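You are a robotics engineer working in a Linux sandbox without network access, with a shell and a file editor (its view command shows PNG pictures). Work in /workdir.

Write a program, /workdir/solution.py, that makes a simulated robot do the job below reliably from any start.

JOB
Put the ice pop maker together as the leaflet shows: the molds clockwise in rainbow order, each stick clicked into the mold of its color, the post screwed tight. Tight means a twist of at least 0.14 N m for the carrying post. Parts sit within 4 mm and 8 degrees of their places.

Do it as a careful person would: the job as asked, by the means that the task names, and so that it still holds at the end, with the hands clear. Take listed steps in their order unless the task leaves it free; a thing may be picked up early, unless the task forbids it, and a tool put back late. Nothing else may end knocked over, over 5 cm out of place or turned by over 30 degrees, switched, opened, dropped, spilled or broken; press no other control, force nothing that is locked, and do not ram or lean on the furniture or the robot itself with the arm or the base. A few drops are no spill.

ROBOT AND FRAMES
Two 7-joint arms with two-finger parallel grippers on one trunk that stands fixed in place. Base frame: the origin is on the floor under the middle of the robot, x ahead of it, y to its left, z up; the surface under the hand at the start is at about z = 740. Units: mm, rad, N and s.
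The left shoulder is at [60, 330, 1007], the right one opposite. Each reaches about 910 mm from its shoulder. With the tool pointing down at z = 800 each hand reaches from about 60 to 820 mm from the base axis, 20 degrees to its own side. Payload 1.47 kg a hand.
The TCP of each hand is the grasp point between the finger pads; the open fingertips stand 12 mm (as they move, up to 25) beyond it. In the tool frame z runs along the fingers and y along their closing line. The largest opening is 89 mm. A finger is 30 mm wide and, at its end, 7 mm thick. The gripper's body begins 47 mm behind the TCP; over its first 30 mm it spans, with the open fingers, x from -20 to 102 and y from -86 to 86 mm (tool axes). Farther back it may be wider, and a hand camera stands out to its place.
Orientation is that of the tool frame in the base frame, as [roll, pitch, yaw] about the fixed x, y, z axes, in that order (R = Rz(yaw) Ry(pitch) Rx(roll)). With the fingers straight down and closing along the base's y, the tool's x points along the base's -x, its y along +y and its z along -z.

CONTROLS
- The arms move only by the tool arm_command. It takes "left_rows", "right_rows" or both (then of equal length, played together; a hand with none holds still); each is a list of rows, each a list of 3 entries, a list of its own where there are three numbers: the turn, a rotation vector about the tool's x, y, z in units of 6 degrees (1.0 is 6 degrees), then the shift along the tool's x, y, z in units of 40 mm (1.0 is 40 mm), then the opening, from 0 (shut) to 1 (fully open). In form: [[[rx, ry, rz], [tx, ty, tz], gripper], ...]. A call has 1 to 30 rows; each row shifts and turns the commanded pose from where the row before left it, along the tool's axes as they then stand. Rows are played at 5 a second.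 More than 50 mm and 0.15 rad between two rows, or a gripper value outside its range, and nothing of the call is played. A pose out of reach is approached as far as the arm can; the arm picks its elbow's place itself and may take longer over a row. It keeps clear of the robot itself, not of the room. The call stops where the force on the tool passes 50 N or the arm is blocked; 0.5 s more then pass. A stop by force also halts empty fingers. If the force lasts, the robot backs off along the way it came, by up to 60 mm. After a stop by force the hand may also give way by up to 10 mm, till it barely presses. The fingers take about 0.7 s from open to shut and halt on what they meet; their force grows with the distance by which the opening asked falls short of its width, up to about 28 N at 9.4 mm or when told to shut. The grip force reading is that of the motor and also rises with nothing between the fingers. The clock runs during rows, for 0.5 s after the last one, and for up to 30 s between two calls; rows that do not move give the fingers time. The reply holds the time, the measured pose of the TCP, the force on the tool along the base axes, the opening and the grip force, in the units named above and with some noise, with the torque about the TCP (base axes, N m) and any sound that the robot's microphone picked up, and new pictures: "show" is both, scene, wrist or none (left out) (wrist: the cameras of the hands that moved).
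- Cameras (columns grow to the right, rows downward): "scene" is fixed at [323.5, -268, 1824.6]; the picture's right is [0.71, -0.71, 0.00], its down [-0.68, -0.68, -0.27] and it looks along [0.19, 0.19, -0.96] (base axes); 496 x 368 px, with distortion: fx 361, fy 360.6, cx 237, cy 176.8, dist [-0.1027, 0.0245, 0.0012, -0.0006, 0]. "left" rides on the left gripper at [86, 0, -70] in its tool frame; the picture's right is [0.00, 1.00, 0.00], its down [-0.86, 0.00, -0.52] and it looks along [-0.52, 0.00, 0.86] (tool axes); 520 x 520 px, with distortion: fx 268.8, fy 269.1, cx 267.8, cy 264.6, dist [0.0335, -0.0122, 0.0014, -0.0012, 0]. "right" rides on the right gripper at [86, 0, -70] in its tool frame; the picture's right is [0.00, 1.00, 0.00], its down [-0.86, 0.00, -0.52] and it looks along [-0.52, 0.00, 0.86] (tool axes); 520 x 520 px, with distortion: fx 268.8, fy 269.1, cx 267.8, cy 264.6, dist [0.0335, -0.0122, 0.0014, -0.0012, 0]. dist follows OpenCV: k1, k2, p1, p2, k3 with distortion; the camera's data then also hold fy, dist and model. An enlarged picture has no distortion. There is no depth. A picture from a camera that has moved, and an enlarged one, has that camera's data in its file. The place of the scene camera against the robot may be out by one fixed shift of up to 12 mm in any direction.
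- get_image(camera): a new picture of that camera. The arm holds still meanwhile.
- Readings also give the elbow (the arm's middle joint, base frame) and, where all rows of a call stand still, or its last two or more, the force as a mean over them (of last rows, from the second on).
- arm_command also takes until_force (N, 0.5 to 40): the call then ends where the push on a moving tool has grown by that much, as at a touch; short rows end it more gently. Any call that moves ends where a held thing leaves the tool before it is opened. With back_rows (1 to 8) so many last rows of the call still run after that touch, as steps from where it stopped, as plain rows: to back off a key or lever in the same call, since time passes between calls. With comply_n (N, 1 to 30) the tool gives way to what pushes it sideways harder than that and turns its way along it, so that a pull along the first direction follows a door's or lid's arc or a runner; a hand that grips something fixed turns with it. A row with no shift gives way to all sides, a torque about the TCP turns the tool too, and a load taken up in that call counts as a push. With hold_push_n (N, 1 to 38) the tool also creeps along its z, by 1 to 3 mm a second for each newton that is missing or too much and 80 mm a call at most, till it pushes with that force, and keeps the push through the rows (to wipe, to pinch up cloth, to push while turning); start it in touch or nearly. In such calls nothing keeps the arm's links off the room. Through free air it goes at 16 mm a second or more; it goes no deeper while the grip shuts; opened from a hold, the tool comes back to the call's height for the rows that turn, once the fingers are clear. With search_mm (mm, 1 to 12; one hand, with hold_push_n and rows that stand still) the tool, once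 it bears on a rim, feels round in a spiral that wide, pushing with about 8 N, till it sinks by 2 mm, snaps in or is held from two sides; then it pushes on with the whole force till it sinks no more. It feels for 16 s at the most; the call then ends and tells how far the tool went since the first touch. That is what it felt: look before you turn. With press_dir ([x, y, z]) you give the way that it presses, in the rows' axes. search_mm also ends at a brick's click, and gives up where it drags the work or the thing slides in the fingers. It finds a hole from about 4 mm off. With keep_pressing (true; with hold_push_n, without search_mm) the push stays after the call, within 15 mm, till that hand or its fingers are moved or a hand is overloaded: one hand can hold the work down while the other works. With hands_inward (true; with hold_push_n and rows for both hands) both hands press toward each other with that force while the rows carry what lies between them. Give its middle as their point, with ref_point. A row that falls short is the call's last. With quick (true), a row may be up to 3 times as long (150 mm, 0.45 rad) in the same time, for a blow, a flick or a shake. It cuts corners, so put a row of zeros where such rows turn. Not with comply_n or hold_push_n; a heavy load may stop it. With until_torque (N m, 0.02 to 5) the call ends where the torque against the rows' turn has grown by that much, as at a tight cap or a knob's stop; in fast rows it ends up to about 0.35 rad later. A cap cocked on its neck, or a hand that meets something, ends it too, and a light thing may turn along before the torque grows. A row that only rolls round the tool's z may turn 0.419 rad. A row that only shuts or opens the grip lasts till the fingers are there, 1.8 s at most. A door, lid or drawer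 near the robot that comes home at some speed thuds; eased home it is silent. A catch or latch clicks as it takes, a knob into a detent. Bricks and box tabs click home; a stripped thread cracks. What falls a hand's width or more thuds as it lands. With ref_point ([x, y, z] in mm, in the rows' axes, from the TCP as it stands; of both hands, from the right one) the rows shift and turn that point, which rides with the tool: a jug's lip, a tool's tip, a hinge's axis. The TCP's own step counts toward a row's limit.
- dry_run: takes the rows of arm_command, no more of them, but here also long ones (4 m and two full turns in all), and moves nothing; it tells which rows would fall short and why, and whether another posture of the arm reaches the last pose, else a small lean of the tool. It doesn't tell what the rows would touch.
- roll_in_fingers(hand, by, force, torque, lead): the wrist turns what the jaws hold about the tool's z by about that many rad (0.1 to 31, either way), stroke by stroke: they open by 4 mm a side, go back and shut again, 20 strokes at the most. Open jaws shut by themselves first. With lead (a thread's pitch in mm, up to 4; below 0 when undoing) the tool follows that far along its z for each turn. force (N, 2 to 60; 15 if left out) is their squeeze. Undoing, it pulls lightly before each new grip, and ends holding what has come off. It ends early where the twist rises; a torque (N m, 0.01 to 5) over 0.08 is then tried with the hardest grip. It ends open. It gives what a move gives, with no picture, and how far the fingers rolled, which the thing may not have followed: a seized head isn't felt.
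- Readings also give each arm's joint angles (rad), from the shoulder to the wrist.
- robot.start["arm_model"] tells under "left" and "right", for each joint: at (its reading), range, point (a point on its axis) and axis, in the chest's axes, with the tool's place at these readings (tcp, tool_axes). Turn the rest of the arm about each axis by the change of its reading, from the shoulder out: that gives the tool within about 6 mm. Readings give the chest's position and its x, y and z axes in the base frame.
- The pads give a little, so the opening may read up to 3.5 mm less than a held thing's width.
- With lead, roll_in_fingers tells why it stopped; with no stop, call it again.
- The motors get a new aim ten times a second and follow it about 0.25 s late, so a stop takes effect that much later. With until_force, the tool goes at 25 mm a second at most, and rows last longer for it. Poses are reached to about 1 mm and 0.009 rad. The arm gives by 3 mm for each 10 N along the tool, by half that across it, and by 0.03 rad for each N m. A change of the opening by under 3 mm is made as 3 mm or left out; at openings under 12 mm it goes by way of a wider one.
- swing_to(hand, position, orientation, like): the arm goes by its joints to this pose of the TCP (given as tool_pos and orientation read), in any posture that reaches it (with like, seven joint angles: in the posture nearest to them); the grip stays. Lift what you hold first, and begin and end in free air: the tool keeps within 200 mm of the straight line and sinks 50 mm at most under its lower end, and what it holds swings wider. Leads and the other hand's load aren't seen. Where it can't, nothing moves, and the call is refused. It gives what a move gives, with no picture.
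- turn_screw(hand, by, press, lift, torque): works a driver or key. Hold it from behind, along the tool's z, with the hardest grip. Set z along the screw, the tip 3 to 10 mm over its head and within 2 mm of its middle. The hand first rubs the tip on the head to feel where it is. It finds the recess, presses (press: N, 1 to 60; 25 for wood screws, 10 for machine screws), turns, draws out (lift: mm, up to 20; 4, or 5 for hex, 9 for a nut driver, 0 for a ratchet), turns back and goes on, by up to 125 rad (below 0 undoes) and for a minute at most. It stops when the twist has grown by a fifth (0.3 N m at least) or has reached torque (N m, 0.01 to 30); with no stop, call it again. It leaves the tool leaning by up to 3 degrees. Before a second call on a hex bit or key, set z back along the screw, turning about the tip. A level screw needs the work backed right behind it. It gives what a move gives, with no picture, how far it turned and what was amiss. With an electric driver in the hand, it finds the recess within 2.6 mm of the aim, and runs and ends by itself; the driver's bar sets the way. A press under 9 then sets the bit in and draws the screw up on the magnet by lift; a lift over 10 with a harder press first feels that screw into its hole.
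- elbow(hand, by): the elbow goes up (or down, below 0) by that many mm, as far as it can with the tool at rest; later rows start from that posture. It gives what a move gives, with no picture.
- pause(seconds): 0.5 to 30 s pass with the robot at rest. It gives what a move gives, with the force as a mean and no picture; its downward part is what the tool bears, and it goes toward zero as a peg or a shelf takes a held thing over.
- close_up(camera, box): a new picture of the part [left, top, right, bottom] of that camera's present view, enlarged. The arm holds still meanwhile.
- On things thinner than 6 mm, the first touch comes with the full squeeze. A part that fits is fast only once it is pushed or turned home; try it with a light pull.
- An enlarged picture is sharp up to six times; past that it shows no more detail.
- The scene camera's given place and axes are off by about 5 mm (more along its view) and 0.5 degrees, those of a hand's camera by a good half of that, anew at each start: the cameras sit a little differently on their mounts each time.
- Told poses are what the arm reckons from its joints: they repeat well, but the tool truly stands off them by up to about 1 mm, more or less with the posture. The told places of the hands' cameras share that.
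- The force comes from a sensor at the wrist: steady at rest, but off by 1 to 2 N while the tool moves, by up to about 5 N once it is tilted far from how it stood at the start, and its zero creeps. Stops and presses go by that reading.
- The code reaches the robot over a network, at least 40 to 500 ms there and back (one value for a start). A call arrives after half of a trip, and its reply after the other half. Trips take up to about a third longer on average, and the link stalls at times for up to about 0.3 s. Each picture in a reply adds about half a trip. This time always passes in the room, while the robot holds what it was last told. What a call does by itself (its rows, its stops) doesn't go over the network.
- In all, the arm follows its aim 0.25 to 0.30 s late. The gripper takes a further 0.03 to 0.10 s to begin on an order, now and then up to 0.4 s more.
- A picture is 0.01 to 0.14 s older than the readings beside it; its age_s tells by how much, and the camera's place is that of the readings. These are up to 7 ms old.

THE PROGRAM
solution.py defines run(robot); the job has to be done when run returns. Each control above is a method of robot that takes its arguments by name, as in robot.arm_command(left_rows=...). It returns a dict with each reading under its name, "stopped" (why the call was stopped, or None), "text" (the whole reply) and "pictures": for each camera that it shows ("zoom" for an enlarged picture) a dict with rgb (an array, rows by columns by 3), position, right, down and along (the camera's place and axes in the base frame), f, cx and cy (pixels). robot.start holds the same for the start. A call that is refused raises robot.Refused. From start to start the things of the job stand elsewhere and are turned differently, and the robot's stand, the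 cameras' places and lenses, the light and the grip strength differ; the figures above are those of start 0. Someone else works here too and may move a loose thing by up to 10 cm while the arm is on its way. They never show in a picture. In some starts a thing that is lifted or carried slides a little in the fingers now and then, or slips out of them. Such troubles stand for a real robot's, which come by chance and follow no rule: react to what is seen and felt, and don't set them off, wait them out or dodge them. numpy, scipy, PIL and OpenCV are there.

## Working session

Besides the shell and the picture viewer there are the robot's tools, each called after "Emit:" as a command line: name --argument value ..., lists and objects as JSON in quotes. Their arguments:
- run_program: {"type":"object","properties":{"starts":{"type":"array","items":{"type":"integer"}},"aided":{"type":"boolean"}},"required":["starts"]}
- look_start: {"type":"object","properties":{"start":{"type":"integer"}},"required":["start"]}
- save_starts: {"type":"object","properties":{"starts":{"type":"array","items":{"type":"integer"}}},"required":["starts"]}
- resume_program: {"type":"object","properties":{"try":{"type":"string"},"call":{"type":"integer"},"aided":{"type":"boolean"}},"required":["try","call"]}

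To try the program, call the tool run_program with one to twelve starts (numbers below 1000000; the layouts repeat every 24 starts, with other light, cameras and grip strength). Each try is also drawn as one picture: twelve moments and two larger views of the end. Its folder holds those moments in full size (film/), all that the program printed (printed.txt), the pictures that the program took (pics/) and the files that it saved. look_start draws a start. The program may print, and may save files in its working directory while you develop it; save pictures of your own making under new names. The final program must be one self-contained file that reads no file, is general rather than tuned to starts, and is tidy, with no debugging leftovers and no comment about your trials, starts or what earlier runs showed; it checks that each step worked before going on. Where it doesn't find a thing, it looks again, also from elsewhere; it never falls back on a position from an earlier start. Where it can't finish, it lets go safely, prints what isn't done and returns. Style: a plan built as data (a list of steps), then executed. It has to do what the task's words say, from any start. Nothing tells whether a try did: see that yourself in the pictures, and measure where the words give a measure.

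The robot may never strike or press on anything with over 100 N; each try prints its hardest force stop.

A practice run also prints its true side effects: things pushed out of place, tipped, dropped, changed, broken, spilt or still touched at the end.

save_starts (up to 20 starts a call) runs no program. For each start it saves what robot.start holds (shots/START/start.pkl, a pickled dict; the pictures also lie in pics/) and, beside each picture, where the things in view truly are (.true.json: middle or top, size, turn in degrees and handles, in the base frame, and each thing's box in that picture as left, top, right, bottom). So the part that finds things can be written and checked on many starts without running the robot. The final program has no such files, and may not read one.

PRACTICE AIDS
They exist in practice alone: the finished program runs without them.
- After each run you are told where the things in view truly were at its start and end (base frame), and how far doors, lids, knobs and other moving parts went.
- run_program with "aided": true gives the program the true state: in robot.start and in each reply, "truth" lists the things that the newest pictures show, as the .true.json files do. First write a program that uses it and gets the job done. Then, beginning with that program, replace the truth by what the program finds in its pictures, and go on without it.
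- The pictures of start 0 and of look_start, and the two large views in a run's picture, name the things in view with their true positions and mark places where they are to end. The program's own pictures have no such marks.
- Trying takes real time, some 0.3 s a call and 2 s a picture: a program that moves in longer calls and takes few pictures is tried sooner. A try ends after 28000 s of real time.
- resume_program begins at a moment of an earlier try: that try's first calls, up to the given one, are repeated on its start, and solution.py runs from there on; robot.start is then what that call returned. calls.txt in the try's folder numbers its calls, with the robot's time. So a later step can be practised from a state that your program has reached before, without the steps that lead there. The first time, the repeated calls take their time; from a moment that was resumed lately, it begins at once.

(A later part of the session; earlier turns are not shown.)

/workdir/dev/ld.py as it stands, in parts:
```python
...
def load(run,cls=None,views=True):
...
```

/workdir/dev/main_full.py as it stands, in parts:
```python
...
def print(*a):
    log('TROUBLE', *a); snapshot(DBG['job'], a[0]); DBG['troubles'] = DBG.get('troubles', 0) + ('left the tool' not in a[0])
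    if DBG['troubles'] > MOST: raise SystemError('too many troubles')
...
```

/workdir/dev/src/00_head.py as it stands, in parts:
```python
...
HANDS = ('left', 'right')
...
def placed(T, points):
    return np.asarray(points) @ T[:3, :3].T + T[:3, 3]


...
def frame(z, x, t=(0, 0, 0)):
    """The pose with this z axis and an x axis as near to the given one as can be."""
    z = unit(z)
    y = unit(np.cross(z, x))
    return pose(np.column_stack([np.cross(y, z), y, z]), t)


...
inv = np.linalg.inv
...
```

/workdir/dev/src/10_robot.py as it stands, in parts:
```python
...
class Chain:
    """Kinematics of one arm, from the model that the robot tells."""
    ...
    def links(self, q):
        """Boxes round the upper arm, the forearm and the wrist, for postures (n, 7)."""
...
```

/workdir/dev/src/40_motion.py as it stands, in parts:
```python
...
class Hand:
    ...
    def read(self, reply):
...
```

```bash
cd /workdir && cat dev/src/00_head.py dev/src/10_robot.py && cat dev/t6.py && cat dev/main_arm.py
```

```text
"""Puts the ice pop maker together in the leaflet's order: post, molds, sticks.

Known shapes are fitted to the hand cameras' pictures to find every part. A part that lies is
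picked from above and passed to the other hand, which takes it by its top and sets it in.
Lengths are in mm, angles in rad and forces in N; poses are 4 x 4 matrices.
"""
import itertools

import cv2
import numpy as np
from scipy.spatial.transform import Rotation as Rot

HANDS = ('left', 'right')
RAINBOW = ('red', 'orange', 'yellow', 'green', 'blue')
TABLE_Z, TABLE_EDGE = 740.0, 290.0
UP = np.array([0.0, 0.0, 1.0])


class Trouble(Exception):
    """A step did not go as it should."""


# ---------------------------------------------------------------- poses and boxes

def pose(R=None, t=(0, 0, 0)):
    T = np.eye(4)
    T[:3, 3] = t
    if R is not None:
        T[:3, :3] = R
    return T


def shift(x=0.0, y=0.0, z=0.0):
    return pose(t=(x, y, z))


def turn(axis, angle):
    """A pure rotation about 'x', 'y' or 'z'."""
    T, (i, j) = np.eye(4), {'x': (1, 2), 'y': (2, 0), 'z': (0, 1)}[axis]
    T[i, i] = T[j, j] = np.cos(angle)
    T[j, i] = np.sin(angle)
    T[i, j] = -T[j, i]
    return T


def placed(T, points):
    return np.asarray(points) @ T[:3, :3].T + T[:3, 3]


def unit(v):
    return np.asarray(v, float) / np.linalg.norm(v, axis=-1, keepdims=True)


def frame(z, x, t=(0, 0, 0)):
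    """The pose with this z axis and an x axis as near to the given one as can be."""
    z = unit(z)
    y = unit(np.cross(z, x))
    return pose(np.column_stack([np.cross(y, z), y, z]), t)


def yaw_of(T):
    return np.arctan2(T[1, 0], T[0, 0])


def apart(A, B):
    """Distance and angle between two poses."""
    cos = (np.trace(A[:3, :3].T @ B[:3, :3]) - 1) / 2
    return np.linalg.norm(A[:3, 3] - B[:3, 3]), np.arccos(np.clip(cos, -1, 1))


def between(A, B, share):
    """The pose that lies this share of the straight way from A to B."""
    spin = Rot.from_matrix(A[:3, :3].T @ B[:3, :3]).as_rotvec()
    return pose(A[:3, :3] @ Rot.from_rotvec(share * spin).as_matrix(), A[:3, 3] + share * (B - A)[:3, 3])


def joined(lists):
    return list(itertools.chain.from_iterable(lists))


inv = np.linalg.inv
DOWN = turn('y', np.pi)


class Boxes:
    """Oriented boxes: poses (..., n, 4, 4) and half sizes (n, 3)."""

    def __init__(self, poses=(), halves=()):
        self.halves = np.reshape(halves, (-1, 3)).astype(float)
        self.poses = np.asarray(poses, float) if len(self.halves) else np.zeros((0, 4, 4))

    @staticmethod
    def spanning(*spans):
        """Boxes along the axes, each given as (x0, x1, y0, y1, z0, z1)."""
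        ends = np.reshape(spans, (-1, 3, 2))
        return Boxes([pose(t=e.mean(1)) for e in ends], np.abs(ends[..., 1] - ends[..., 0]) / 2)

    def __add__(self, other):
        return Boxes(np.concatenate([self.poses, other.poses], -3), np.vstack([self.halves, other.halves]))

    def at(self, T):
        """The boxes carried by one pose, or by each of many."""
        return Boxes(np.asarray(T)[..., None, :, :] @ self.poses, self.halves)

    def grown(self, margin):
        return Boxes(self.poses, np.maximum(self.halves + margin, 0.1))

    def gap(self, other, enough=30.0):
        """For each placing of these boxes the gap to the other ones, at most `enough`."""
        A = self.poses.reshape(-1, len(self.halves), 4, 4)
        gaps = np.full(len(A), float(enough))
        for B, b in zip(other.poses, other.halves):
            centres = (A[..., :3, 3] - B[:3, 3]) @ B[:3, :3]
            rough = np.linalg.norm(np.maximum(np.abs(centres) - b, 0), axis=-1)
            i, j = np.nonzero(rough - np.linalg.norm(self.halves, axis=1) < enough)
            if not len(i):
                continue
            t, a, edges = centres[i, j], self.halves[j], A[i, j, :3, :3].transpose(0, 2, 1) @ B[:3, :3]
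            mixed = np.cross(edges[:, :, None], np.eye(3)).reshape(-1, 9, 3)
            axes = np.concatenate([edges, np.broadcast_to(np.eye(3), edges.shape), mixed], 1)
            size = np.linalg.norm(axes, axis=2)
            room = (np.abs(axes @ t[..., None]) - np.abs(axes @ edges.transpose(0, 2, 1)) @ a[..., None])[..., 0]
            room = np.where(size > 1e-3, (room - np.abs(axes) @ b) / np.maximum(size, 1e-3), -1e3)
            np.minimum.at(gaps, i, room.max(1))
        return gaps

    def hide(self, eye, points):
        """Which points are behind a box, seen from the eye."""
        if len(points) > 4000:
            return np.concatenate([self.hide(eye, some) for some in np.array_split(points, len(points) // 2000)])
        R, t = self.poses[:, :3, :3], self.poses[:, :3, 3]
        origin = (eye - t)[:, None] @ R
        rays = (points - eye) @ R + 1e-9
        a, b = (-self.halves[:, None] - origin) / rays, (self.halves[:, None] - origin) / rays
        enter, leave = np.minimum(a, b).max(2), np.maximum(a, b).min(2)
        return ((enter < leave) & (enter < 1) & (leave > 0)).any(0)


def disc(radius, z0, z1, count=4):
    """Crossed boxes that together cover a disc."""
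    half = np.pi / 2 / count
    slab = Boxes.spanning((-radius, radius, -radius * np.tan(half), radius * np.tan(half), z0, z1))
    return sum((slab.at(turn('z', 2 * half * k)) for k in range(count)), Boxes())


# ---------------------------------------------------------------- the robot's shape and reach

FULL_GAP = 89.0
CAMERA = frame((-0.517, 0, 0.856), (0, 1, 0), (86, 0, -70))


def tip_reach(gap):
    """How far the fingertips stand beyond the TCP at this opening."""
    return np.sqrt(55 ** 2 - (gap / 2 - 9) ** 2) - 30


def finger_boxes(gap):
    y, tip = gap / 2, tip_reach(gap)
    finger = Boxes.spanning((-16, 16, y, y + 7, tip - 41, tip), (-8, 8, y, y + 13, tip - 41, tip - 10),
                            (-15, 15, y + 1, y + 15.5, -47, tip - 40))
    finger += Boxes([shift(0, y + 20, tip - 54) @ turn('x', -0.8)], [(10, 15, 7)])
    knuckle = np.interp(gap, (0, 18, 44, 89), (51, 60, 70, 86)), np.interp(gap, (0, 18, 44, 89), (-35, -36, -43, -50))
    finger += Boxes.spanning((-7, 7, y + 20, knuckle[0], -85, knuckle[1]))
    return finger + finger.at(turn('z', np.pi))


BODY = (Boxes.spanning((-21, 27, -56, 56, -82, -44), (-34, 36, -52, 52, -150, -82), (-40, 40, -46, 46, -190, -150),
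                       (-58, -30, -24, 24, -120, -81))
        + Boxes([CAMERA @ shift(z=-13), shift(60, 0, -108) @ turn('y', -0.58)], [(15, 15, 14), (30, 5, 5)]))


def gripper_boxes(gap):
    return finger_boxes(gap) + BODY


def own_screens(gap):
    """The parts of a gripper that are in its own camera's way."""
    return (finger_boxes(gap) + Boxes(BODY.poses[:2], BODY.halves[:2])).grown(1.5)


def axis_turns(axis, angles):
    """Rotation matrices about one axis for an array of angles."""
    k = np.array([[0, -axis[2], axis[1]], [axis[2], 0, -axis[0]], [-axis[1], axis[0], 0]])
    a = angles[:, None, None]
    return np.eye(3) + np.sin(a) * k + (1 - np.cos(a)) * (k @ k)


class Chain:
    """Kinematics of one arm, from the model that the robot tells."""

    def __init__(self, start, hand):
        model = start['arm_model'][hand]
        chest = pose(np.array(start['chest axes'], float).T, start['chest position'])
        self.zero = np.array(model['at'], float)
        self.low, self.high = np.array(model['range'], float).T
        self.points = placed(chest, model['point'])
        self.axes = np.array([unit(chest[:3, :3] @ a) for a in model['axis']])
        self.tool = chest @ frame(model['tool_axes'][2], model['tool_axes'][0], model['tcp'])
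        self.shoulder = self.points[1]

    def forward(self, q):
        """For postures (n, 7): the tool's poses, a point on each joint's axis, and these axes."""
        q = np.atleast_2d(q)
        T = np.tile(np.eye(4), (len(q), 1, 1))
        points, axes = [], []
        for i, (point, axis) in enumerate(zip(self.points, self.axes)):
            points.append(T[:, :3, :3] @ point + T[:, :3, 3])
            axes.append(T[:, :3, :3] @ axis)
            T[:, :3, :3] = T[:, :3, :3] @ axis_turns(axis, q[:, i] - self.zero[i])
            T[:, :3, 3] = points[-1] - T[:, :3, :3] @ point
        return T @ self.tool, np.stack(points, 1), np.stack(axes, 1)

    def solve(self, T, swivel):
        """Postures with the given third joint angle, and whether they reach the poses with room to spare."""
        p, z = T[:, :3, 3], T[:, :3, 2]
        wrist = p - 240 * z - self.shoulder
        q = np.tile([0, 0.2, swivel, 1.5, 0, 1.2, 0], (len(T), 1))
        q[:, 0] = np.arctan2(wrist[:, 1], wrist[:, 0]) * np.sign(self.axes[0, 2]) - 0.7 * swivel
        free = [0, 1, 3, 4, 5]
        for _ in range(16):
            tool, points, axes = self.forward(q)
            miss = np.hstack([p - tool[:, :3, 3], 250 * (z - tool[:, :3, 2])])
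            J = np.concatenate([np.cross(axes, tool[:, None, :3, 3] - points),
                                250 * np.cross(axes, tool[:, None, :3, 2])], 2)[:, free]
            step = np.linalg.solve(J @ J.transpose(0, 2, 1) + 200 * np.eye(5), J @ miss[..., None])[..., 0]
            q[:, free] += step / np.maximum(1, np.abs(step).max(1, keepdims=True) / 0.4)
            q[:, 3] = np.clip(q[:, 3], 0.4, 2.9)
        tool, _, axes = self.forward(q)
        x, wanted = tool[:, :3, 0], T[:, :3, 0]
        q[:, 6] = np.arctan2((np.cross(x, wanted) * axes[:, 6]).sum(1), (x * wanted).sum(1))
        ok = (np.linalg.norm(p - tool[:, :3, 3], axis=1) < 1.5) & (np.linalg.norm(z - tool[:, :3, 2], axis=1) < 0.01)
        ok &= ((q > self.low + 0.12) & (q < self.high - 0.12)).all(1) & (q[:, 3] > 0.62) & (q[:, 3] < 2.7)
        return q, ok & (np.abs(q[:, 4]) < 1.7) & (q[:, 5] > 0.3)

    def inverse(self, T):
        """Elbow-up postures for poses; the elbow swings aside only where the wrist's roll needs it."""
        T = np.reshape(T, (-1, 4, 4))
        q, ok = self.solve(T, 0.0)
        for swivel in (0.4, -0.4, 0.8, -0.8):
            again = np.nonzero(~ok & (np.abs(q[:, 6]) > 2.8))[0]
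            if len(again):
                other, good = self.solve(T[again], swivel)
                q[again[good]], ok[again[good]] = other[good], True
        return q, ok

    def links(self, q):
        """Boxes round the upper arm, the forearm and the wrist, for postures (n, 7)."""
        _, points, axes = self.forward(q)
        wrist = points[:, 6] + axes[:, 6] * ((points[:, 5] - points[:, 6]) * axes[:, 6]).sum(1)[:, None]
        parts = ((points[:, 1], points[:, 3], axes[:, 1], (75, 60, 195)),
                 (points[:, 3], points[:, 5], axes[:, 3], (75, 55, 215)),
                 (points[:, 5], wrist, axes[:, 5], (65, 50, 82)),
                 (wrist, points[:, 6], axes[:, 5], (42, 42, 75)))
        poses = np.tile(np.eye(4), (len(points), len(parts), 1, 1))
        for k, (a, b, side, _) in enumerate(parts):
            z = (b - a) / np.linalg.norm(b - a, axis=1, keepdims=True)
            y = np.cross(z, side)
            y /= np.linalg.norm(y, axis=1, keepdims=True)
            poses[:, k, :3] = np.stack([np.cross(y, z), y, z, (a + b) / 2], 2)
        return Boxes(poses, [part[3] for part in parts])
exec(open('dev/ld.py').read())
import json
b=load('019_start16')
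f=sorted(glob.glob('runs/021_start16/pics/*scene*.json'))[-1]; c=json.load(open(f)); print({k:v for k,v in c.items()})
im=cv2.imread(f[:-5]+'.png'); S=3; im=cv2.resize(im,None,fx=S,fy=S,interpolation=cv2.INTER_CUBIC)
T=frame(c['along'],c['right'],c['position'])
K=np.array([[c['f'],0,c['cx']],[0,c['fy'],c['cy']],[0,0,1]])
def pr(P): return (cv2.projectPoints(placed(inv(T),np.atleast_2d(P)),np.zeros(3),np.zeros(3),K,np.array(c['dist']))[0][:,0]+0.5)*S
def box(P,h,col):
    C=np.array(list(itertools.product((-1,1),repeat=3)))
    px=pr(placed(P,C*h))
    for i in range(8):
        for j in range(i):
            if np.abs(C[i]-C[j]).sum()==2: cv2.line(im,tuple(px[i].astype(int).tolist()),tuple(px[j].astype(int).tolist()),col,1)
for h,q in((b.left,[0.182, 0.127, 0.096, 2.178, 1.232, 0.986, 1.038]),(b.right,[-0.073, 0.447, -0.073, 2.157, 1.41, 1.728, -2.529])):
    L=h.chain.links(np.array(q))
    for P,hh,col in zip(L.poses[0],L.halves,((0,0,255),(0,160,0),(255,0,0),(255,0,255))): box(P,hh,col)
    _,pts,ax=h.chain.forward(np.array(q)); print(pts[0].round(),ax[0].round(2))
    for k in (3,5):
        for d in range(-150,151,50): cv2.circle(im,tuple(pr(pts[0,k]+d*ax[0,k])[0].astype(int).tolist()),6 if d==0 else 3,(0,0,0) if d>=0 else (0,0,255),-1)
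cv2.imwrite('v/x.png',im)
def run(robot):
    b = Bench(robot); out = []
    def shot(cam):
        p = robot.get_image(camera=cam)['pictures'][cam]
        out.append(dict(cam=cam, pic={k: np.asarray(v) for k, v in p.items()}, left=b.left.joints, right=b.right.joints))
    def aim(hand, eye, at):
        for roll in (0, np.pi, 1.5, -1.5):
            C = frame(np.subtract(at, eye), np.cross(np.subtract(at, eye), UP), eye) @ turn('z', roll)
            q, ok = hand.chain.solve((C @ inv(CAMERA))[None], 0.0)
            try:
                T = C @ inv(CAMERA)
                b.call('swing_to', hand=hand.name, position=T[:3, 3].tolist(), orientation=Rot.from_matrix(T[:3, :3]).as_euler('xyz').tolist())
                return shot(hand.name)
            except robot.Refused as e: print(roll, str(e)[:80])
    for hand in b.hands: b.park(hand)
    for hand in b.hands:
        o = hand.other
        b.swing(o, np.array([0.5, 0.35, 0, 1.2, 0, 1.4, 0])); shot('scene')
        b.swing(o, np.array([0.0, 0.1, 0, 1.6, 0, 1.5, 0])); shot('scene')
        aim(hand, (300, hand.side * 150, 1250), (250, o.side * 330, 1200))
        aim(hand, (600, hand.side * 50, 1250), (250, o.side * 330, 1200))
        b.park(hand)
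        b.park(o)
    pickle.dump((out, {k: v for k, v in robot.start.items() if k != 'pictures'}), open('arm.pkl', 'wb'))
```

```bash
cd /workdir && cat dev/src/40_motion.py && cat dev/ld.py && cat dev/debug.py && cat dev/main_full.py
```

```text
# ---------------------------------------------------------------- moving and looking

# Waypoints beside a pose: how far up, how far back toward the shoulder, and how far the tool leans away from it.
DETOURS = ((60, 0, 0), (135, 0, 0), (210, 0, 0), (135, 40, 0), (60, 70, 0), (170, 100, 0), (135, 0, 0.5), (200, 0, 0.7))


class Thing:
    """A thing of the job. Its pose is None while it is not known; its seat is its place in the stand's frame."""

    def __init__(self, name, shape, cue):
        self.name, self.shape, self.cue = name, shape, cue
        self.pose = self.seat = None
        self.seated = self.done = False

    @property
    def boxes(self):
        return self.shape.boxes.at(self.pose)

    @property
    def points(self):
        return placed(self.pose, self.shape.points[::5])


class Hand:
    """An arm's state. While it holds a thing, `grip` is the tool's pose in that thing's frame."""

    def __init__(self, start, name):
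        self.name, self.side = name, 1 if name == 'left' else -1
        self.chain, self.eye = Chain(start, name), Eye()
        self.held = self.grip = self.width = self.other = None
        self.opening = FULL_GAP
        self.read(start)

    @property
    def rest(self):
        """Where the hand waits; with a load it stays lower and farther in from the table's edge."""
        x, z = (470, 1010) if self.held else (380, 1060)
        return shift(x, self.side * 330, z) @ turn('z', np.pi) @ DOWN

    def read(self, reply):
        def reading(key):
            return np.array(reply[f'{self.name}_{key}'], float)
        self.pose = pose(Rot.from_euler('xyz', reading('orientation')).as_matrix(), reading('tool_pos'))
        self.joints, self.gap = reading('joint angles'), float(reading('finger_gap'))
        self.force, self.torque = reading('force'), reading('wrist_torque')
        if self.held:
            self.held.pose = self.pose @ inv(self.grip)

    def tool_boxes(self):
        """The gripper and its load, in the tool's frame."""
        return gripper_boxes(self.gap) + (self.held.shape.boxes.at(inv(self.grip)) if self.held else Boxes())

    def arm_boxes(self):
        links = self.chain.links(self.joints)
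        return Boxes(links.poses[0], links.halves) + gripper_boxes(self.gap).at(self.pose)

    def resting_boxes(self):
        """The room that the arm takes while it waits, with a margin."""
        links = self.chain.links(self.chain.inverse(self.rest)[0])
        return (Boxes(links.poses[0], links.halves) + gripper_boxes(FULL_GAP).at(self.rest)).grown(30)


class Bench:
    """The robot at its table: what is known to stand there, and how to move and look among it."""

    def __init__(self, robot):
        self.robot = robot
        self.hands = self.left, self.right = [Hand(robot.start, name) for name in HANDS]
        self.left.other, self.right.other = self.right, self.left
        self.stand, self.post = Thing('stand', STAND, 'white'), Thing('post', POST, 'dark')
        self.molds = [Thing(f'{color} mold', MOLD, color) for color in RAINBOW]
        self.sticks = [Thing(f'{color} stick', STICK, color) for color in RAINBOW]
        self.parts = [self.post] + self.molds + self.sticks
        self.post.seat = shift(z=BOSS_TOP + 74)
        for mold, stick, pocket in zip(self.molds, self.sticks, POCKETS):
            mold.seat = pocket @ shift(z=POCKET_FLOOR + 40)
            stick.seat = mold.seat @ STICK_IN_MOLD
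        self.table = Boxes.spanning((270, 1300, -900, 900, TABLE_Z - 100, TABLE_Z))
        self.walls = Boxes.spanning((270, 1300, -900, 900, TABLE_Z, TABLE_Z + 140), (740, 1300, -900, 900, TABLE_Z, 1010),
                                    (-500, 1300, -900, -480, 0, 2000))
        self.plates = self.troughs = self.pegs = self.leaflet = self.cloth = Boxes()
        self.snaps = 0

    def call(self, control, **arguments):
        reply = getattr(self.robot, control)(**arguments)
        for hand in self.hands:
            if f'{hand.name}_tool_pos' in reply:
                hand.read(reply)
        self.snaps += 'snap' in reply['text'].partition('heard:')[2].partition('\n')[0]
        return reply

    def clutter(self, *but):
        """All that stands up from the table, but for the given things."""
        things = [t.boxes for t in [self.stand] + self.parts if t.pose is not None and t not in but]
        return sum(things, self.troughs + self.pegs + self.leaflet)

    def riders(self):
        return [part for part in self.parts if part.seated]

    def obstacles(self, *but):
        return self.clutter(*but) + self.table + self.plates + self.walls

    def screens(self, thing):
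        return self.clutter(thing).grown(-0.5)

    def room(self, hand, q):
        """For postures of an arm, the gap to all round it; the other arm counts as nearer than it is."""
        tool, links = hand.tool_boxes().at(hand.chain.forward(q)[0]), hand.chain.links(q)
        things, arm = self.obstacles(hand.held) + self.cloth, hand.other.arm_boxes()
        return np.min([tool.gap(things), links.gap(things), tool.gap(arm, 45) - 15, links.gap(arm, 60) - 30], axis=0)

    def ways(self, hand, T, goal):
        """Lists of postures that lead to the goal, the short ones first."""
        def postures(poses):
            q, ok = hand.chain.inverse(np.array(poses))
            return [[posture] for posture in q[ok]] + [[]]
        def raised(P):
            inward = unit((hand.chain.shoulder - P[:3, 3]) * (1, 1, 0))
            return [pose(Rot.from_rotvec(lean * np.cross(UP, inward)).as_matrix() @ P[:3, :3], P[:3, 3] + UP * up + inward * back)
                    for up, back, lean in DETOURS]
        firsts = postures(raised(hand.pose) + [hand.pose @ shift(z=-80), hand.rest])
        lasts = postures(raised(T) + [T @ shift(z=-80), shift(z=80) @ hand.rest])
        turned = [[np.r_[q[0][:6], goal[6]]] for q in firsts[:-1]] + [[np.r_[q[0][:6], hand.joints[6]]] for q in lasts[:-1]]
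        ways = [[hand.joints] + a + b + [goal] for a in firsts for b in lasts]
        ways += [[hand.joints] + a + b + [goal] for a, b in zip(firsts[:-1], turned)]
        ways += [[hand.joints] + a + b + [goal] for a, b in zip(turned[len(firsts) - 1:], lasts)]
        return sorted(ways, key=lambda way: np.abs(np.diff(way, axis=0)).max(1).sum() + 0.4 * len(way))

    def is_clear(self, hand, way):
        """Whether a way keeps its distance; near its ends it may be as tight as these are."""
        q = np.vstack([np.linspace(a, b, int(np.abs(b - a) @ (9, 9, 6, 7, 4, 4, 2) * 2) + 2) for a, b in zip(way, way[1:])])
        room, tool = self.room(hand, q), hand.chain.forward(q)[0][:, :3, 3]
        needed = np.min([room[k] - 2 + 0.1 * np.linalg.norm(tool - tool[k], axis=1) for k in (0, -1)], axis=0)
        return (room > np.minimum(needed, 18)).all()

    def swing(self, hand, goal):
        """Goes by the joints to a posture, in stages where the tool would stray or sink, or one swing is refused."""
        tool = hand.chain.forward(np.linspace(hand.joints, goal, 9))[0]
        path, middle = tool[:, :3, 3], (hand.joints + goal) / 2
        stray = np.linalg.norm(path - np.linspace(path[0], path[-1], 9), axis=1).max()
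        if stray < 160 and path[:, 2].min() > min(path[0, 2], path[-1, 2]) - 35:
            try:
                reply = self.call('swing_to', hand=hand.name, position=path[-1].tolist(), like=goal.tolist(),
                                  orientation=Rot.from_matrix(tool[-1, :3, :3]).as_euler('xyz').tolist())
            except self.robot.Refused:
                if np.abs(goal - hand.joints).max() < 0.8:
                    raise
            else:
                if reply['stopped']:
                    raise Trouble(f"the {hand.name} arm was stopped: {reply['stopped']}")
                return
        self.swing(hand, middle)
        self.swing(hand, goal)

    def travel(self, hand, T):
        """Takes the hand through free air to a pose. Tells whether there was a way."""
        goals, ok = hand.chain.inverse(T)
        ways = self.ways(hand, T, goals[0]) if ok[0] else ()
        for way in itertools.islice((way[1:] for way in ways if self.is_clear(hand, [hand.joints] + way[1:])), 4):
            try:
                for q in way:
                    self.swing(hand, q)
                return True
            except self.robot.Refused:
                continue
        return False

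    def go(self, hand, T):
        if not self.travel(hand, T):
            raise Trouble(f'there is no clear way for the {hand.name} hand')

    def withdraw(self, hand):
        """Takes the hand to its rest, and tells whether there was a way."""
        return apart(hand.pose, hand.rest)[0] < 20 or self.travel(hand, hand.rest)

    def park(self, hand):
        """Takes the hand to its rest; the other one makes way if need be."""
        if not self.withdraw(hand):
            if hand.other.held is not self.stand:
                self.withdraw(hand.other)
            self.go(hand, hand.rest)

    def glide(self, hand, T, stride=30.0, still=0, **options):
        """Moves the tool in a straight line, by at most `stride` mm a row, with some still rows after it."""
        step = inv(hand.pose) @ T
        distance, angle = apart(hand.pose, T)
        count = int(np.clip(np.ceil(max(distance / stride, angle / 0.1)), 1, 30 - still))
        spin = Rot.from_matrix(step[:3, :3]).as_rotvec() / count
        rows = [[(spin / np.radians(6)).tolist(), (Rot.from_rotvec(-k * spin).apply(step[:3, 3]) / count / 40).tolist()]
                for k in range(count)]
        return self.play(hand, rows + [[[0, 0, 0], [0, 0, 0]]] * still, **options)

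    def play(self, hand, rows, **options):
        rows = [row + [hand.opening / FULL_GAP] for row in rows]
        return self.call('arm_command', **{f'{hand.name}_rows': rows}, **options)

    def set_fingers(self, hand, opening):
        hand.opening = float(np.clip(opening, 0, FULL_GAP))
        return self.play(hand, [[[0, 0, 0], [0, 0, 0]]] * 2)

    def look(self, hand, focus=None):
        """A picture of the hand's camera; with points to focus on, an enlarged one of these."""
        if focus is None:
            picture = self.call('get_image', camera=hand.name)['pictures'][hand.name]
        else:
            lens = self.robot.start['pictures'][hand.name]
            seen = placed(inv(hand.pose @ CAMERA), focus)
            pixels = (lens['cx'], lens['cy']) + lens['f'] * seen[:, :2] / np.maximum(seen[:, 2:], 30)
            full = len(lens['rgb'])
            size = int(np.clip(np.ptp(pixels, axis=0).max() + 40, full / 4, full))
            corner = np.clip((pixels.min(0) + pixels.max(0) - size) / 2, 0, full - size).astype(int).tolist()
            picture = self.call('close_up', camera=hand.name, box=corner + [c + size for c in corner])['pictures']['zoom']
        return View(picture, hand.eye, own_screens(hand.gap).at(hand.pose) + hand.other.arm_boxes().grown(1.5))

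    def find_view(self, hand, points, distance, earlier, screens, aims=None, rolled=0.15, spread=0.75):
        """Takes the camera to where it adds most to the earlier views of the points. Tells whether it got anywhere.

        New lines of sight count up to the angle `spread`, and so do new rolls of the camera, by the share `rolled`."""
        if not hand.held and hand.gap < FULL_GAP - 15 and self.room(hand, hand.joints)[0] > 25:
            self.set_fingers(hand, FULL_GAP)
        rays = [-UP] + [(turn('z', a) @ turn('y', tilt))[:3, :3] @ -UP
                        for tilt in np.arange(0.35, spread, 0.35) for a in np.arange(8) * np.pi / 4]
        spots = [frame(ray, (1, 0, 0), aim - distance * ray) for aim in aims or [points.mean(0)] for ray in rays]
        rolls = np.array([turn('z', a) @ turn('x', -0.12) for a in np.arange(8) * np.pi / 4])
        cameras = (np.array(spots)[:, None] @ rolls).reshape(-1, 4, 4)
        tools = cameras @ inv(CAMERA)
        q, ok = hand.chain.inverse(tools)
        if not ok.any():
            return False
        in_view = np.repeat([~screens.hide(spot[:3, 3], points) for spot in spots], len(rolls), axis=0)[ok]
        cameras, tools, q = cameras[ok], tools[ok], q[ok]
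        seen = (points - cameras[:, None, :3, 3]) @ cameras[:, :3, :3]
        in_view &= (np.abs(seen[..., :2]).max(2) < 0.85 * seen[..., 2]) & (np.linalg.norm(seen, axis=2) < 1.45 * distance)
        in_view &= ~own_screens(hand.gap).at(inv(CAMERA)).hide(np.zeros(3), seen.reshape(-1, 3)).reshape(in_view.shape)
        sights = unit(points - cameras[:, None, :3, 3])
        worth = np.full(in_view.shape, 2.0)
        for view in earlier:
            angles = np.linalg.norm(sights - unit(points - view.pose[:3, 3]), axis=2)
            roll = np.linalg.norm(cameras[:, :3, 0] - view.pose[:3, 0], axis=1)[:, None]
            new = (1 - rolled) * np.minimum(angles / spread, 1) + rolled * roll / 2
            worth = np.where(view.shows(points, screens), np.minimum(worth, new), worth)
        gain = (worth * in_view).mean(1)
        for k in np.argsort(0.06 * np.abs(q - hand.joints).max(1) - gain / gain.max(initial=1e-6))[:80]:
            if min(self.room(hand, q[k])[0], hand.tool_boxes().at(tools[k]).gap(screens)[0] - 6) > 22 and self.travel(hand, tools[k]):
                return True
        return False

    def go_to_view(self, hand, points, distance, *more):
        if not any(self.find_view(hand, points, distance + extra, *more) for extra in (0, 70, -40)):
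            raise Trouble(f'the {hand.name} camera cannot get a view')
import pickle,sys,time,glob
for f in sorted(glob.glob('dev/src/*.py')): exec(compile(open(f).read(),f,'exec'))
np.set_printoptions(precision=1,suppress=True,linewidth=170)
src=open('dev/vt.py').read(); exec(src[src.index('def draw'):src.index('def loadv')]); exec(src[src.index('def crop'):src.index('def calibrated')])
class FakeRobot:
    class Refused(Exception): pass
    def __init__(s,start): s.start=start
def load(run,cls=None,views=True):
    d=pickle.load(open(glob.glob(f'runs/{run}/data.pkl')[-1],'rb'))
    b=(cls or globals().get('Job',Finder))(FakeRobot(d['start']))
    for h in b.hands: h.eye.mount,h.eye.white=d['eyes'][h.name]
    for k,v in d['boxes'].items(): setattr(b,k,Boxes(*v))
    b.by={t.name:t for t in [b.stand]+b.parts}
    for k,T in d['things'].items(): b.by[k].pose=T
    b.d=d; b.truth=d['truth']
    def view(i):
        v=d['views'][i]; pic=dict(v['pic']); pic['rgb']=cv2.imdecode(np.frombuffer(pic['rgb'],np.uint8),1)
        x=View(pic,getattr(b,v['hand']).eye,Boxes(*v['blind'])); x.rgb=pic['rgb']; x.hand=v['hand']; x.info=v; x.id=i; return x
    b.view=view
    return b
def tname(t): return {'stand': 'ice pop stand', 'post': 'carrying post'}.get(t.name, t.name)
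def terr(b,t,T=None):
    T=t.pose if T is None else T
    if T is None: return None
    return T[:3,3]+(T[:3,2]*17 if t.name=='stand' else 0)-b.truth[tname(t)]['centre']
def restore(b,k):
    e=b.d['events'][k]
    for n,(T,s) in e['things'].items(): b.by[n].pose,b.by[n].seated=T,s
    for h in b.hands:
        for a,v in e['hands'][h.name].items(): setattr(h,a,b.by[v] if a=='held' and v else v)
    return e
def desc(g): return 'w%.0f play%.0f cost%.1f z%.0f lean%.0f'%(g.width,g.play,g.cost,(g.tool@shift(z=tip_reach(g.width)-10))[2,3],np.degrees(np.arccos(np.clip(-g.tool[2,2],-1,1))))
def why(b,p,h=None,n=12):
    h=h or b.nearer_hand(p)
    tilts=np.arccos(-(p.pose@tools_of(GRIPS[p.shape]))[:,0,2,2].clip(-1,1))
    G=[(g.but(0,3.5),t) for g,t in zip(GRIPS[p.shape],tilts) if t<1.05]
    gs=[g for g,_ in G]; T=p.pose@tools_of(gs)
    names={t.name:t.boxes for t in [b.stand]+b.parts if t is not p and t.pose is not None}; names.update(leaf=b.leaflet,walls=b.walls,troughs=b.troughs,arm=h.other.resting_boxes())
    ok=b.reachable(h,np.hstack([T,T@WAY_IN[-1],WAY_UP[-1]@T]),b.clutter(p)+b.table+b.walls)
    fl=clearance(gs,T,b.table+b.plates,False)
    gaps={k:clearance(gs,T@WAY_IN,v) for k,v in names.items()}; up=clearance(gs,WAY_UP@T,b.clutter(p),False)
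    worst=np.min([fl,up]+list(gaps.values()),axis=0)-20*~ok
    for i in np.argsort(-worst)[:n]:
        print(desc(gs[i]),'tilt%.0f floor %.1f up %.1f'%(np.degrees(G[i][1]),fl[i],up[i]),ok[i],T[i,0,:3,2],{k:round(float(v[i]),1) for k,v in gaps.items() if v[i]<6})
def show(b,ids,things,out='v/x.png',size=400,cols=4):
    ims=[]
    for i in ids:
        v=b.view(i); im=cv2.resize(v.smooth.clip(0,255).astype(np.uint8),None,fx=2,fy=2,interpolation=cv2.INTER_CUBIC)
        for t in things:
            T=v.info['things'][t.name] if not isinstance(t,tuple) else t[1]; t=t[0] if isinstance(t,tuple) else t
            if T is None: continue
            for px in v.project(outline(v,t.shape,T,Boxes())[0])[0]: cv2.circle(im,tuple(np.round(px*2+0.5).astype(int).tolist()),1,(255,0,255),-1)
        im=cv2.resize(im,(size,size),interpolation=cv2.INTER_AREA); cv2.putText(im,str(i),(4,16),0,0.55,(255,255,255),2); ims.append(im)
    while len(ims)%min(cols,len(ims)): ims.append(ims[0]*0)
    c=min(cols,len(ims)); cv2.imwrite(out,np.vstack([np.hstack(ims[k:k+c]) for k in range(0,len(ims),c)])[...,::-1])
def tile(ims,out='v/x.png',cols=3):
    while len(ims)%min(cols,len(ims)): ims.append(ims[0]*0)
    c=min(cols,len(ims)); cv2.imwrite(out,np.vstack([np.hstack(ims[k:k+c]) for k in range(0,len(ims),c)])[...,::-1])
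def zoomed(v,t,T,size=400,cue=False,screens=Boxes(),pad=25,more=()):
    px=v.project(placed(T,t.shape.points))[0]; c=(px.min(0)+px.max(0))/2; s=size/(np.ptp(px,axis=0).max()+2*pad)
    M=np.array([[s,0,size/2-s*c[0]],[0,s,size/2-s*c[1]]])
    src=np.dstack([v.cue(t.cue)*255]*3) if cue else v.smooth*(1.0 if v.smooth.mean()>90 else 1.4)
    im=cv2.warpAffine(src.clip(0,255).astype(np.uint8),M,(size,size),flags=cv2.INTER_CUBIC)
    for U,col in [(T,(255,0,255))]+[(U,(0,255,255)) for U in more]:
        for p in v.project(outline(v,t.shape,U,screens)[0])[0]: cv2.circle(im,tuple(np.round(M@np.r_[p,1]).astype(int).tolist()),1,col,-1)
    cv2.putText(im,str(v.id),(4,16),0,0.55,(255,255,255),2); return im


# ================= development only
import pickle, time, traceback
np.set_printoptions(precision=1, suppress=True, linewidth=200)
DBG = dict(views=[], truth={}, t=0.0, events=[], n=0)
DBG['log'] = []
def log(*a): DBG['log'].append(' '.join(str(x) for x in ('[%4.0f #%d]' % (DBG['t'], DBG['n']),) + a))
_call = Bench.call
def call(self, control, **a):
    DBG['n'] += 1
    try: r = _call(self, control, **a)
    except self.robot.Refused as e:
        log('REFUSED', control, str(e)[:200]); raise
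    DBG['t'] = r.get('time', DBG['t'])
    if r.get('truth'):
        DBG['now'] = {t['name']: t for t in r['truth']}; DBG['truth'].update(DBG['now'])
    if r.get('pictures'): DBG['pic'] = list(r['pictures'].values())[0]
    if r.get('stopped'): log('stopped', control, r['stopped'].replace('the force on the tool changed by as much as was asked; the commanded pose now lies on the row\'s line, as far along as the tool got', 'touch'))
    DBG['reply'] = r
    if a.get('until_force') == 3: DBG['touch'] = r[[k for k in a if 'rows' in k][0][:-5] + '_tool_pos'][2] - 740 - 168 - tip_reach(0)
    return r
Bench.call = call
_look = Bench.look
def look(self, hand, focus=None):
    v = _look(self, hand, focus); v.id = len(DBG['views'])
    pic = dict(DBG['pic']); pic['rgb'] = cv2.imencode('.jpg', np.asarray(pic['rgb']), [cv2.IMWRITE_JPEG_QUALITY, 97, cv2.IMWRITE_JPEG_SAMPLING_FACTOR, cv2.IMWRITE_JPEG_SAMPLING_FACTOR_444])[1].tobytes()
    DBG['views'].append(dict(hand=hand.name, pic=pic, blind=(v.blind.poses, v.blind.halves), truth=DBG.get('now'), call=DBG['n'], tool=hand.pose,
                             things={t.name: t.pose for t in [self.stand] + self.parts}))
    return v
Bench.look = look
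def tname(t): return {'stand': 'ice pop stand', 'post': 'carrying post'}.get(t.name, t.name)
def terr(t, T=None):
    T = t.pose if T is None else T
    r = DBG['truth'].get(tname(t))
    if r is None or T is None: return '-'
    c = T[:3, 3] + (T[:3, 2] * 17 if t.name == 'stand' else 0)
    return 'err %s tilt %.0f/%d' % (c - r['centre'], np.degrees(np.arccos(np.clip(T[2, 2], -1, 1))), r['tilt'])
def state(b):
    B = lambda x: (x.poses, x.halves)
    return dict(things={t.name: t.pose for t in [b.stand] + b.parts}, eyes={h.name: (h.eye.mount, h.eye.white) for h in b.hands},
                boxes={k: B(getattr(b, k)) for k in ('walls', 'plates', 'troughs', 'pegs', 'leaflet', 'cloth')},
                start={k: v for k, v in b.robot.start.items() if k != 'pictures'})
def dump(b):
    pickle.dump(dict(state(b), views=DBG['views'], truth=DBG['truth'], events=DBG['events']), open('data.pkl', 'wb'))
def desc(g): return 'w%.0f play%.0f cost%.1f z%.0f lean%.0f' % (g.width, g.play, g.cost, (g.tool @ shift(z=tip_reach(g.width) - 10))[2, 3], np.degrees(np.arccos(np.clip(-g.tool[2, 2], -1, 1))))
def delta(A, B):
    D = inv(A) @ B
    return '%s %s' % (D[:3, 3], np.degrees(Rot.from_matrix(D[:3, :3]).as_rotvec()))
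def wrap(cls, name, after, before=None):
    f = getattr(cls, name)
    def g(self, *a, **k):
        pre = before(self, *a, **k) if before else None
        r = f(self, *a, **k)
        after(self, r, pre, *a, **k)
        return r
    setattr(cls, name, g)
wrap(Finder, 'locate', lambda s, r, pre, p: log('located', p.name, terr(p), ['%d:%.2f' % (v.id, s.shown(p, v)) for v in r]))
wrap(Planner, 'choose_pick', lambda s, r, pre, p: log('pick', p.name, r[0].name, desc(r[1]), 'tilt %.0f' % np.degrees(np.arccos(-(p.pose @ r[1].tool)[2, 2]))))
wrap(Finder, 'measure_grip', lambda s, r, pre, h, V: log('grip', h.name, [v.id for v in V], 'gap', h.gap, 'score %s %.2f' % ('' if r else 'FAIL', support(V, h.held.shape, h.held.cue, h.held.pose, s.screens(h.held))), 'moved', delta(inv(pre) @ shift(z=0), inv(h.grip)), terr(h.held)), lambda s, h, V: h.grip)
wrap(Finder, 'follow_stand', lambda s, r, pre, V: log('stand', r, [v.id for v in V], delta(pre, s.stand.pose), terr(s.stand)), lambda s, V: s.stand.pose)
wrap(Job, 'pass_on', lambda *a: None, lambda s, h, g, H: log('pass', h.name, desc(g), H[:3, 3]))
def _cs(s, r, pre, p, V):
    place = s.stand.pose @ p.seat
    T = refine(V, p.shape, p.cue, place, s.screens(p), (6, 4, 2, 1.5), (1, 1, 4, 0.03, 0.03, 0.001) if p is s.post else (2, 2, 3, 0.04, 0.04, 0.1))
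    log('seat', p.name, r, [v.id for v in V], '%.2f' % support(V, p.shape, p.cue, T, s.screens(p)), delta(place, T), terr(p, place))
wrap(Finder, 'check_seat', _cs)
wrap(Job, 'slide_stand', lambda s, r, pre, h, hd, g, m: r and log('slid', h.name, hd.name, desc(g), delta(pre, s.stand.pose)), lambda s, *a: s.stand.pose)
wrap(Job, 'lower', lambda s, r, pre, h, *a: log('lowered', '%.1f' % r, h.force))
wrap(Job, 'feel_way_in', lambda s, r, pre, h, *a: log('FELT', '%.1f' % r, h.force, delta(pre, h.pose), DBG['reply']['text'][:200].split('\n')[0]), lambda s, h, *a: h.pose)
wrap(Finder, 'place_for', lambda s, r, pre, p, V: p in s.sticks and log('mold at', delta(s.stand.pose @ p.seat, r), terr(s.molds[s.sticks.index(p)], r @ inv(STICK_IN_MOLD))))
wrap(Job, 'watchers', lambda s, r, pre, h: len(r) < 2 and log('NO WATCHER'))
wrap(Job, 'post_is_down', lambda s, r, pre, h: log('post down', r, '%.1f' % DBG['touch'], terr(s.post, s.stand.pose @ s.post.seat)))
wrap(Job, 'put_down', lambda *a: None, lambda s, h: log('PUT DOWN', h.held.name))
wrap(Job, 'take', lambda *a: None, lambda s, h, t, g: log('hold', h.name, desc(g), (t.pose @ g.tool)[:3, 2]) if t is s.stand else None)
def snapshot(b, why):
    DBG['events'].append(dict(why=str(why), call=DBG['n'], things={t.name: (t.pose, t.seated) for t in [b.stand] + b.parts},
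                              hands={h.name: dict(joints=h.joints, gap=h.gap, pose=h.pose, grip=h.grip, width=h.width, held=h.held and h.held.name) for h in b.hands}))
_go = Bench.go
def go(self, hand, T):
    DBG['goal'] = (hand.name, T)
    try: _go(self, hand, T)
    except Trouble as e:
        if 'no clear way' in str(e): snapshot(self, 'go'); DBG['events'][-1]['goal'] = (hand.name, T)
        raise
Bench.go = go
_run, _Job, _print = run, Job, print
def print(*a):
    log('TROUBLE', *a); snapshot(DBG['job'], a[0]); DBG['troubles'] = DBG.get('troubles', 0) + ('left the tool' not in a[0])
    if DBG['troubles'] > MOST: raise SystemError('too many troubles')
MOST = 7
def Job(robot):
    DBG['job'] = _Job(robot); return DBG['job']
def _survey(s, r, pre):
    log('survey', '; '.join('%s %s' % (p.name, terr(p)[4:]) for p in s.parts))
wrap(Finder, 'survey', _survey)
for _name in ('find_stand', 'find_leaflet', 'find_boards', 'find_table'):
    def _w(f, name):
        def g(*a):
            r = f(*a)
            log(name, r if name == 'find_table' else ['%.2f %s' % (s, T[:2, 3]) for s, T in (r if name == 'find_boards' else [r])]); return r
        return g
    globals()[_name] = _w(globals()[_name], _name)
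_glide = Bench.glide
def glide(self, hand, T, *a, **k):
    r = _glide(self, hand, T, *a, **k)
    if 'heard' in r['text']: log(r['text'][r['text'].index('heard'):].split('\n')[0], hand.force)
    return r
Bench.glide = glide
def run(robot):
    try: _run(robot)
    except SystemError: log('GAVE UP')
    except Exception: _print(traceback.format_exc()[-600:]); log('CRASH', traceback.format_exc()[-1500:])
    log('END', sum(p.done for p in DBG['job'].parts), 'cpu %.0f' % time.process_time(), 'MB', __import__('resource').getrusage(0).ru_maxrss // 1024)
    dump(DBG['job']); open('log.txt', 'w').write('\n'.join(DBG['log']) + '\n')
```

```bash
cd /workdir && cat > dev/t7.py <<'EOF'
exec(open('dev/ld.py').read())
import pickle
out,start=pickle.load(open('runs/022_start0/arm.pkl','rb'))
print(len(out))
ch={h:Chain(start,h) for h in HANDS}
ims=[]
for k,o in enumerate(out):
    c=o['pic']; print(k,o['cam'],np.round(o['left'],2),np.round(o['right'],2),c['position'])
    im=np.ascontiguousarray(c['rgb'][...,::-1]); S=2 if o['cam']=='scene' else 1.6; im=cv2.resize(im,None,fx=S,fy=S,interpolation=cv2.INTER_CUBIC)
    T=frame(c['along'],c['right'],c['position'])
    K=np.array([[c['f'],0,c['cx']],[0,c['fy'],c['cy']],[0,0,1]],float)
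    def pr(P): return (cv2.projectPoints(placed(inv(T),np.atleast_2d(P)),np.zeros(3),np.zeros(3),K,np.array(c['dist'],float))[0][:,0]+0.5)*S
    def box(P,h,col):
        C=np.array(list(itertools.product((-1,1),repeat=3)))
        if (placed(inv(T),placed(P,C*h))[:,2]<30).any(): return
        px=pr(placed(P,C*h))
        if np.abs(px).max()>3000: return
        for i in range(8):
            for j in range(i):
                if np.abs(C[i]-C[j]).sum()==2: cv2.line(im,tuple(px[i].astype(int).tolist()),tuple(px[j].astype(int).tolist()),col,1)
    for h in HANDS:
        if h==o['cam']: continue
        L=ch[h].links(np.array(o[h]))
        for P,hh,col in zip(L.poses[0],L.halves,itertools.cycle(((0,0,255),(0,160,0),(255,0,0),(255,0,255),(0,160,160),(160,160,0)))): box(P,hh,col)
    cv2.imwrite('v/arm%d.png'%k,im)
EOF
python3 dev/t7.py
```

```text
8
0 scene [ 0.  -0.6 -0.   2.3 -0.   1.4  0. ] [ 0.5  0.3  0.   1.2 -0.   1.4  0. ] [ 323.5 -268.  1824.6]
1 scene [ 0.  -0.6 -0.   2.3 -0.   1.4  0. ] [-0.   0.1  0.   1.6  0.   1.5 -0. ] [ 323.5 -268.  1824.6]
2 left [ 0.2 -0.6  0.1  2.   0.9  1.5  1.8] [-0.   0.1  0.   1.6 -0.   1.5  0. ] [ 299.6  149.7 1249. ]
3 left [ 0.1  0.1  0.1  1.8  1.5  1.6 -0.4] [-0.   0.1  0.   1.6 -0.   1.5  0. ] [ 600.6   49.4 1249.9]
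4 scene [ 0.5  0.3  0.   1.2 -0.   1.4  0. ] [-0.  -0.6  0.   2.3  0.   1.4 -0. ] [ 323.5 -268.  1824.6]
5 scene [ 0.   0.1 -0.   1.6  0.   1.5  0. ] [-0.  -0.6  0.   2.3  0.   1.4 -0. ] [ 323.5 -268.  1824.6]
6 right [ 0.   0.1 -0.   1.6  0.   1.5  0. ] [ 0.2 -0.6  0.1  2.   0.9  1.5  1.8] [ 299.5 -149.2 1249.7]
7 right [ 0.   0.1 -0.   1.6  0.   1.5  0. ] [ 0.1  0.1  0.1  1.8  1.5  1.6 -0.4] [ 599.5  -50.2 1249.9]
```

```bash
cd /workdir && python3 -c "
import cv2,numpy as np
a=[cv2.imread('v/arm%d.png'%k) for k in range(8)]
cv2.imwrite('v/x.png',np.hstack([a[2],a[6]]))
cv2.imwrite('v/y.png',np.hstack([a[1],a[5]]))
"
```

```text
(no output)
```

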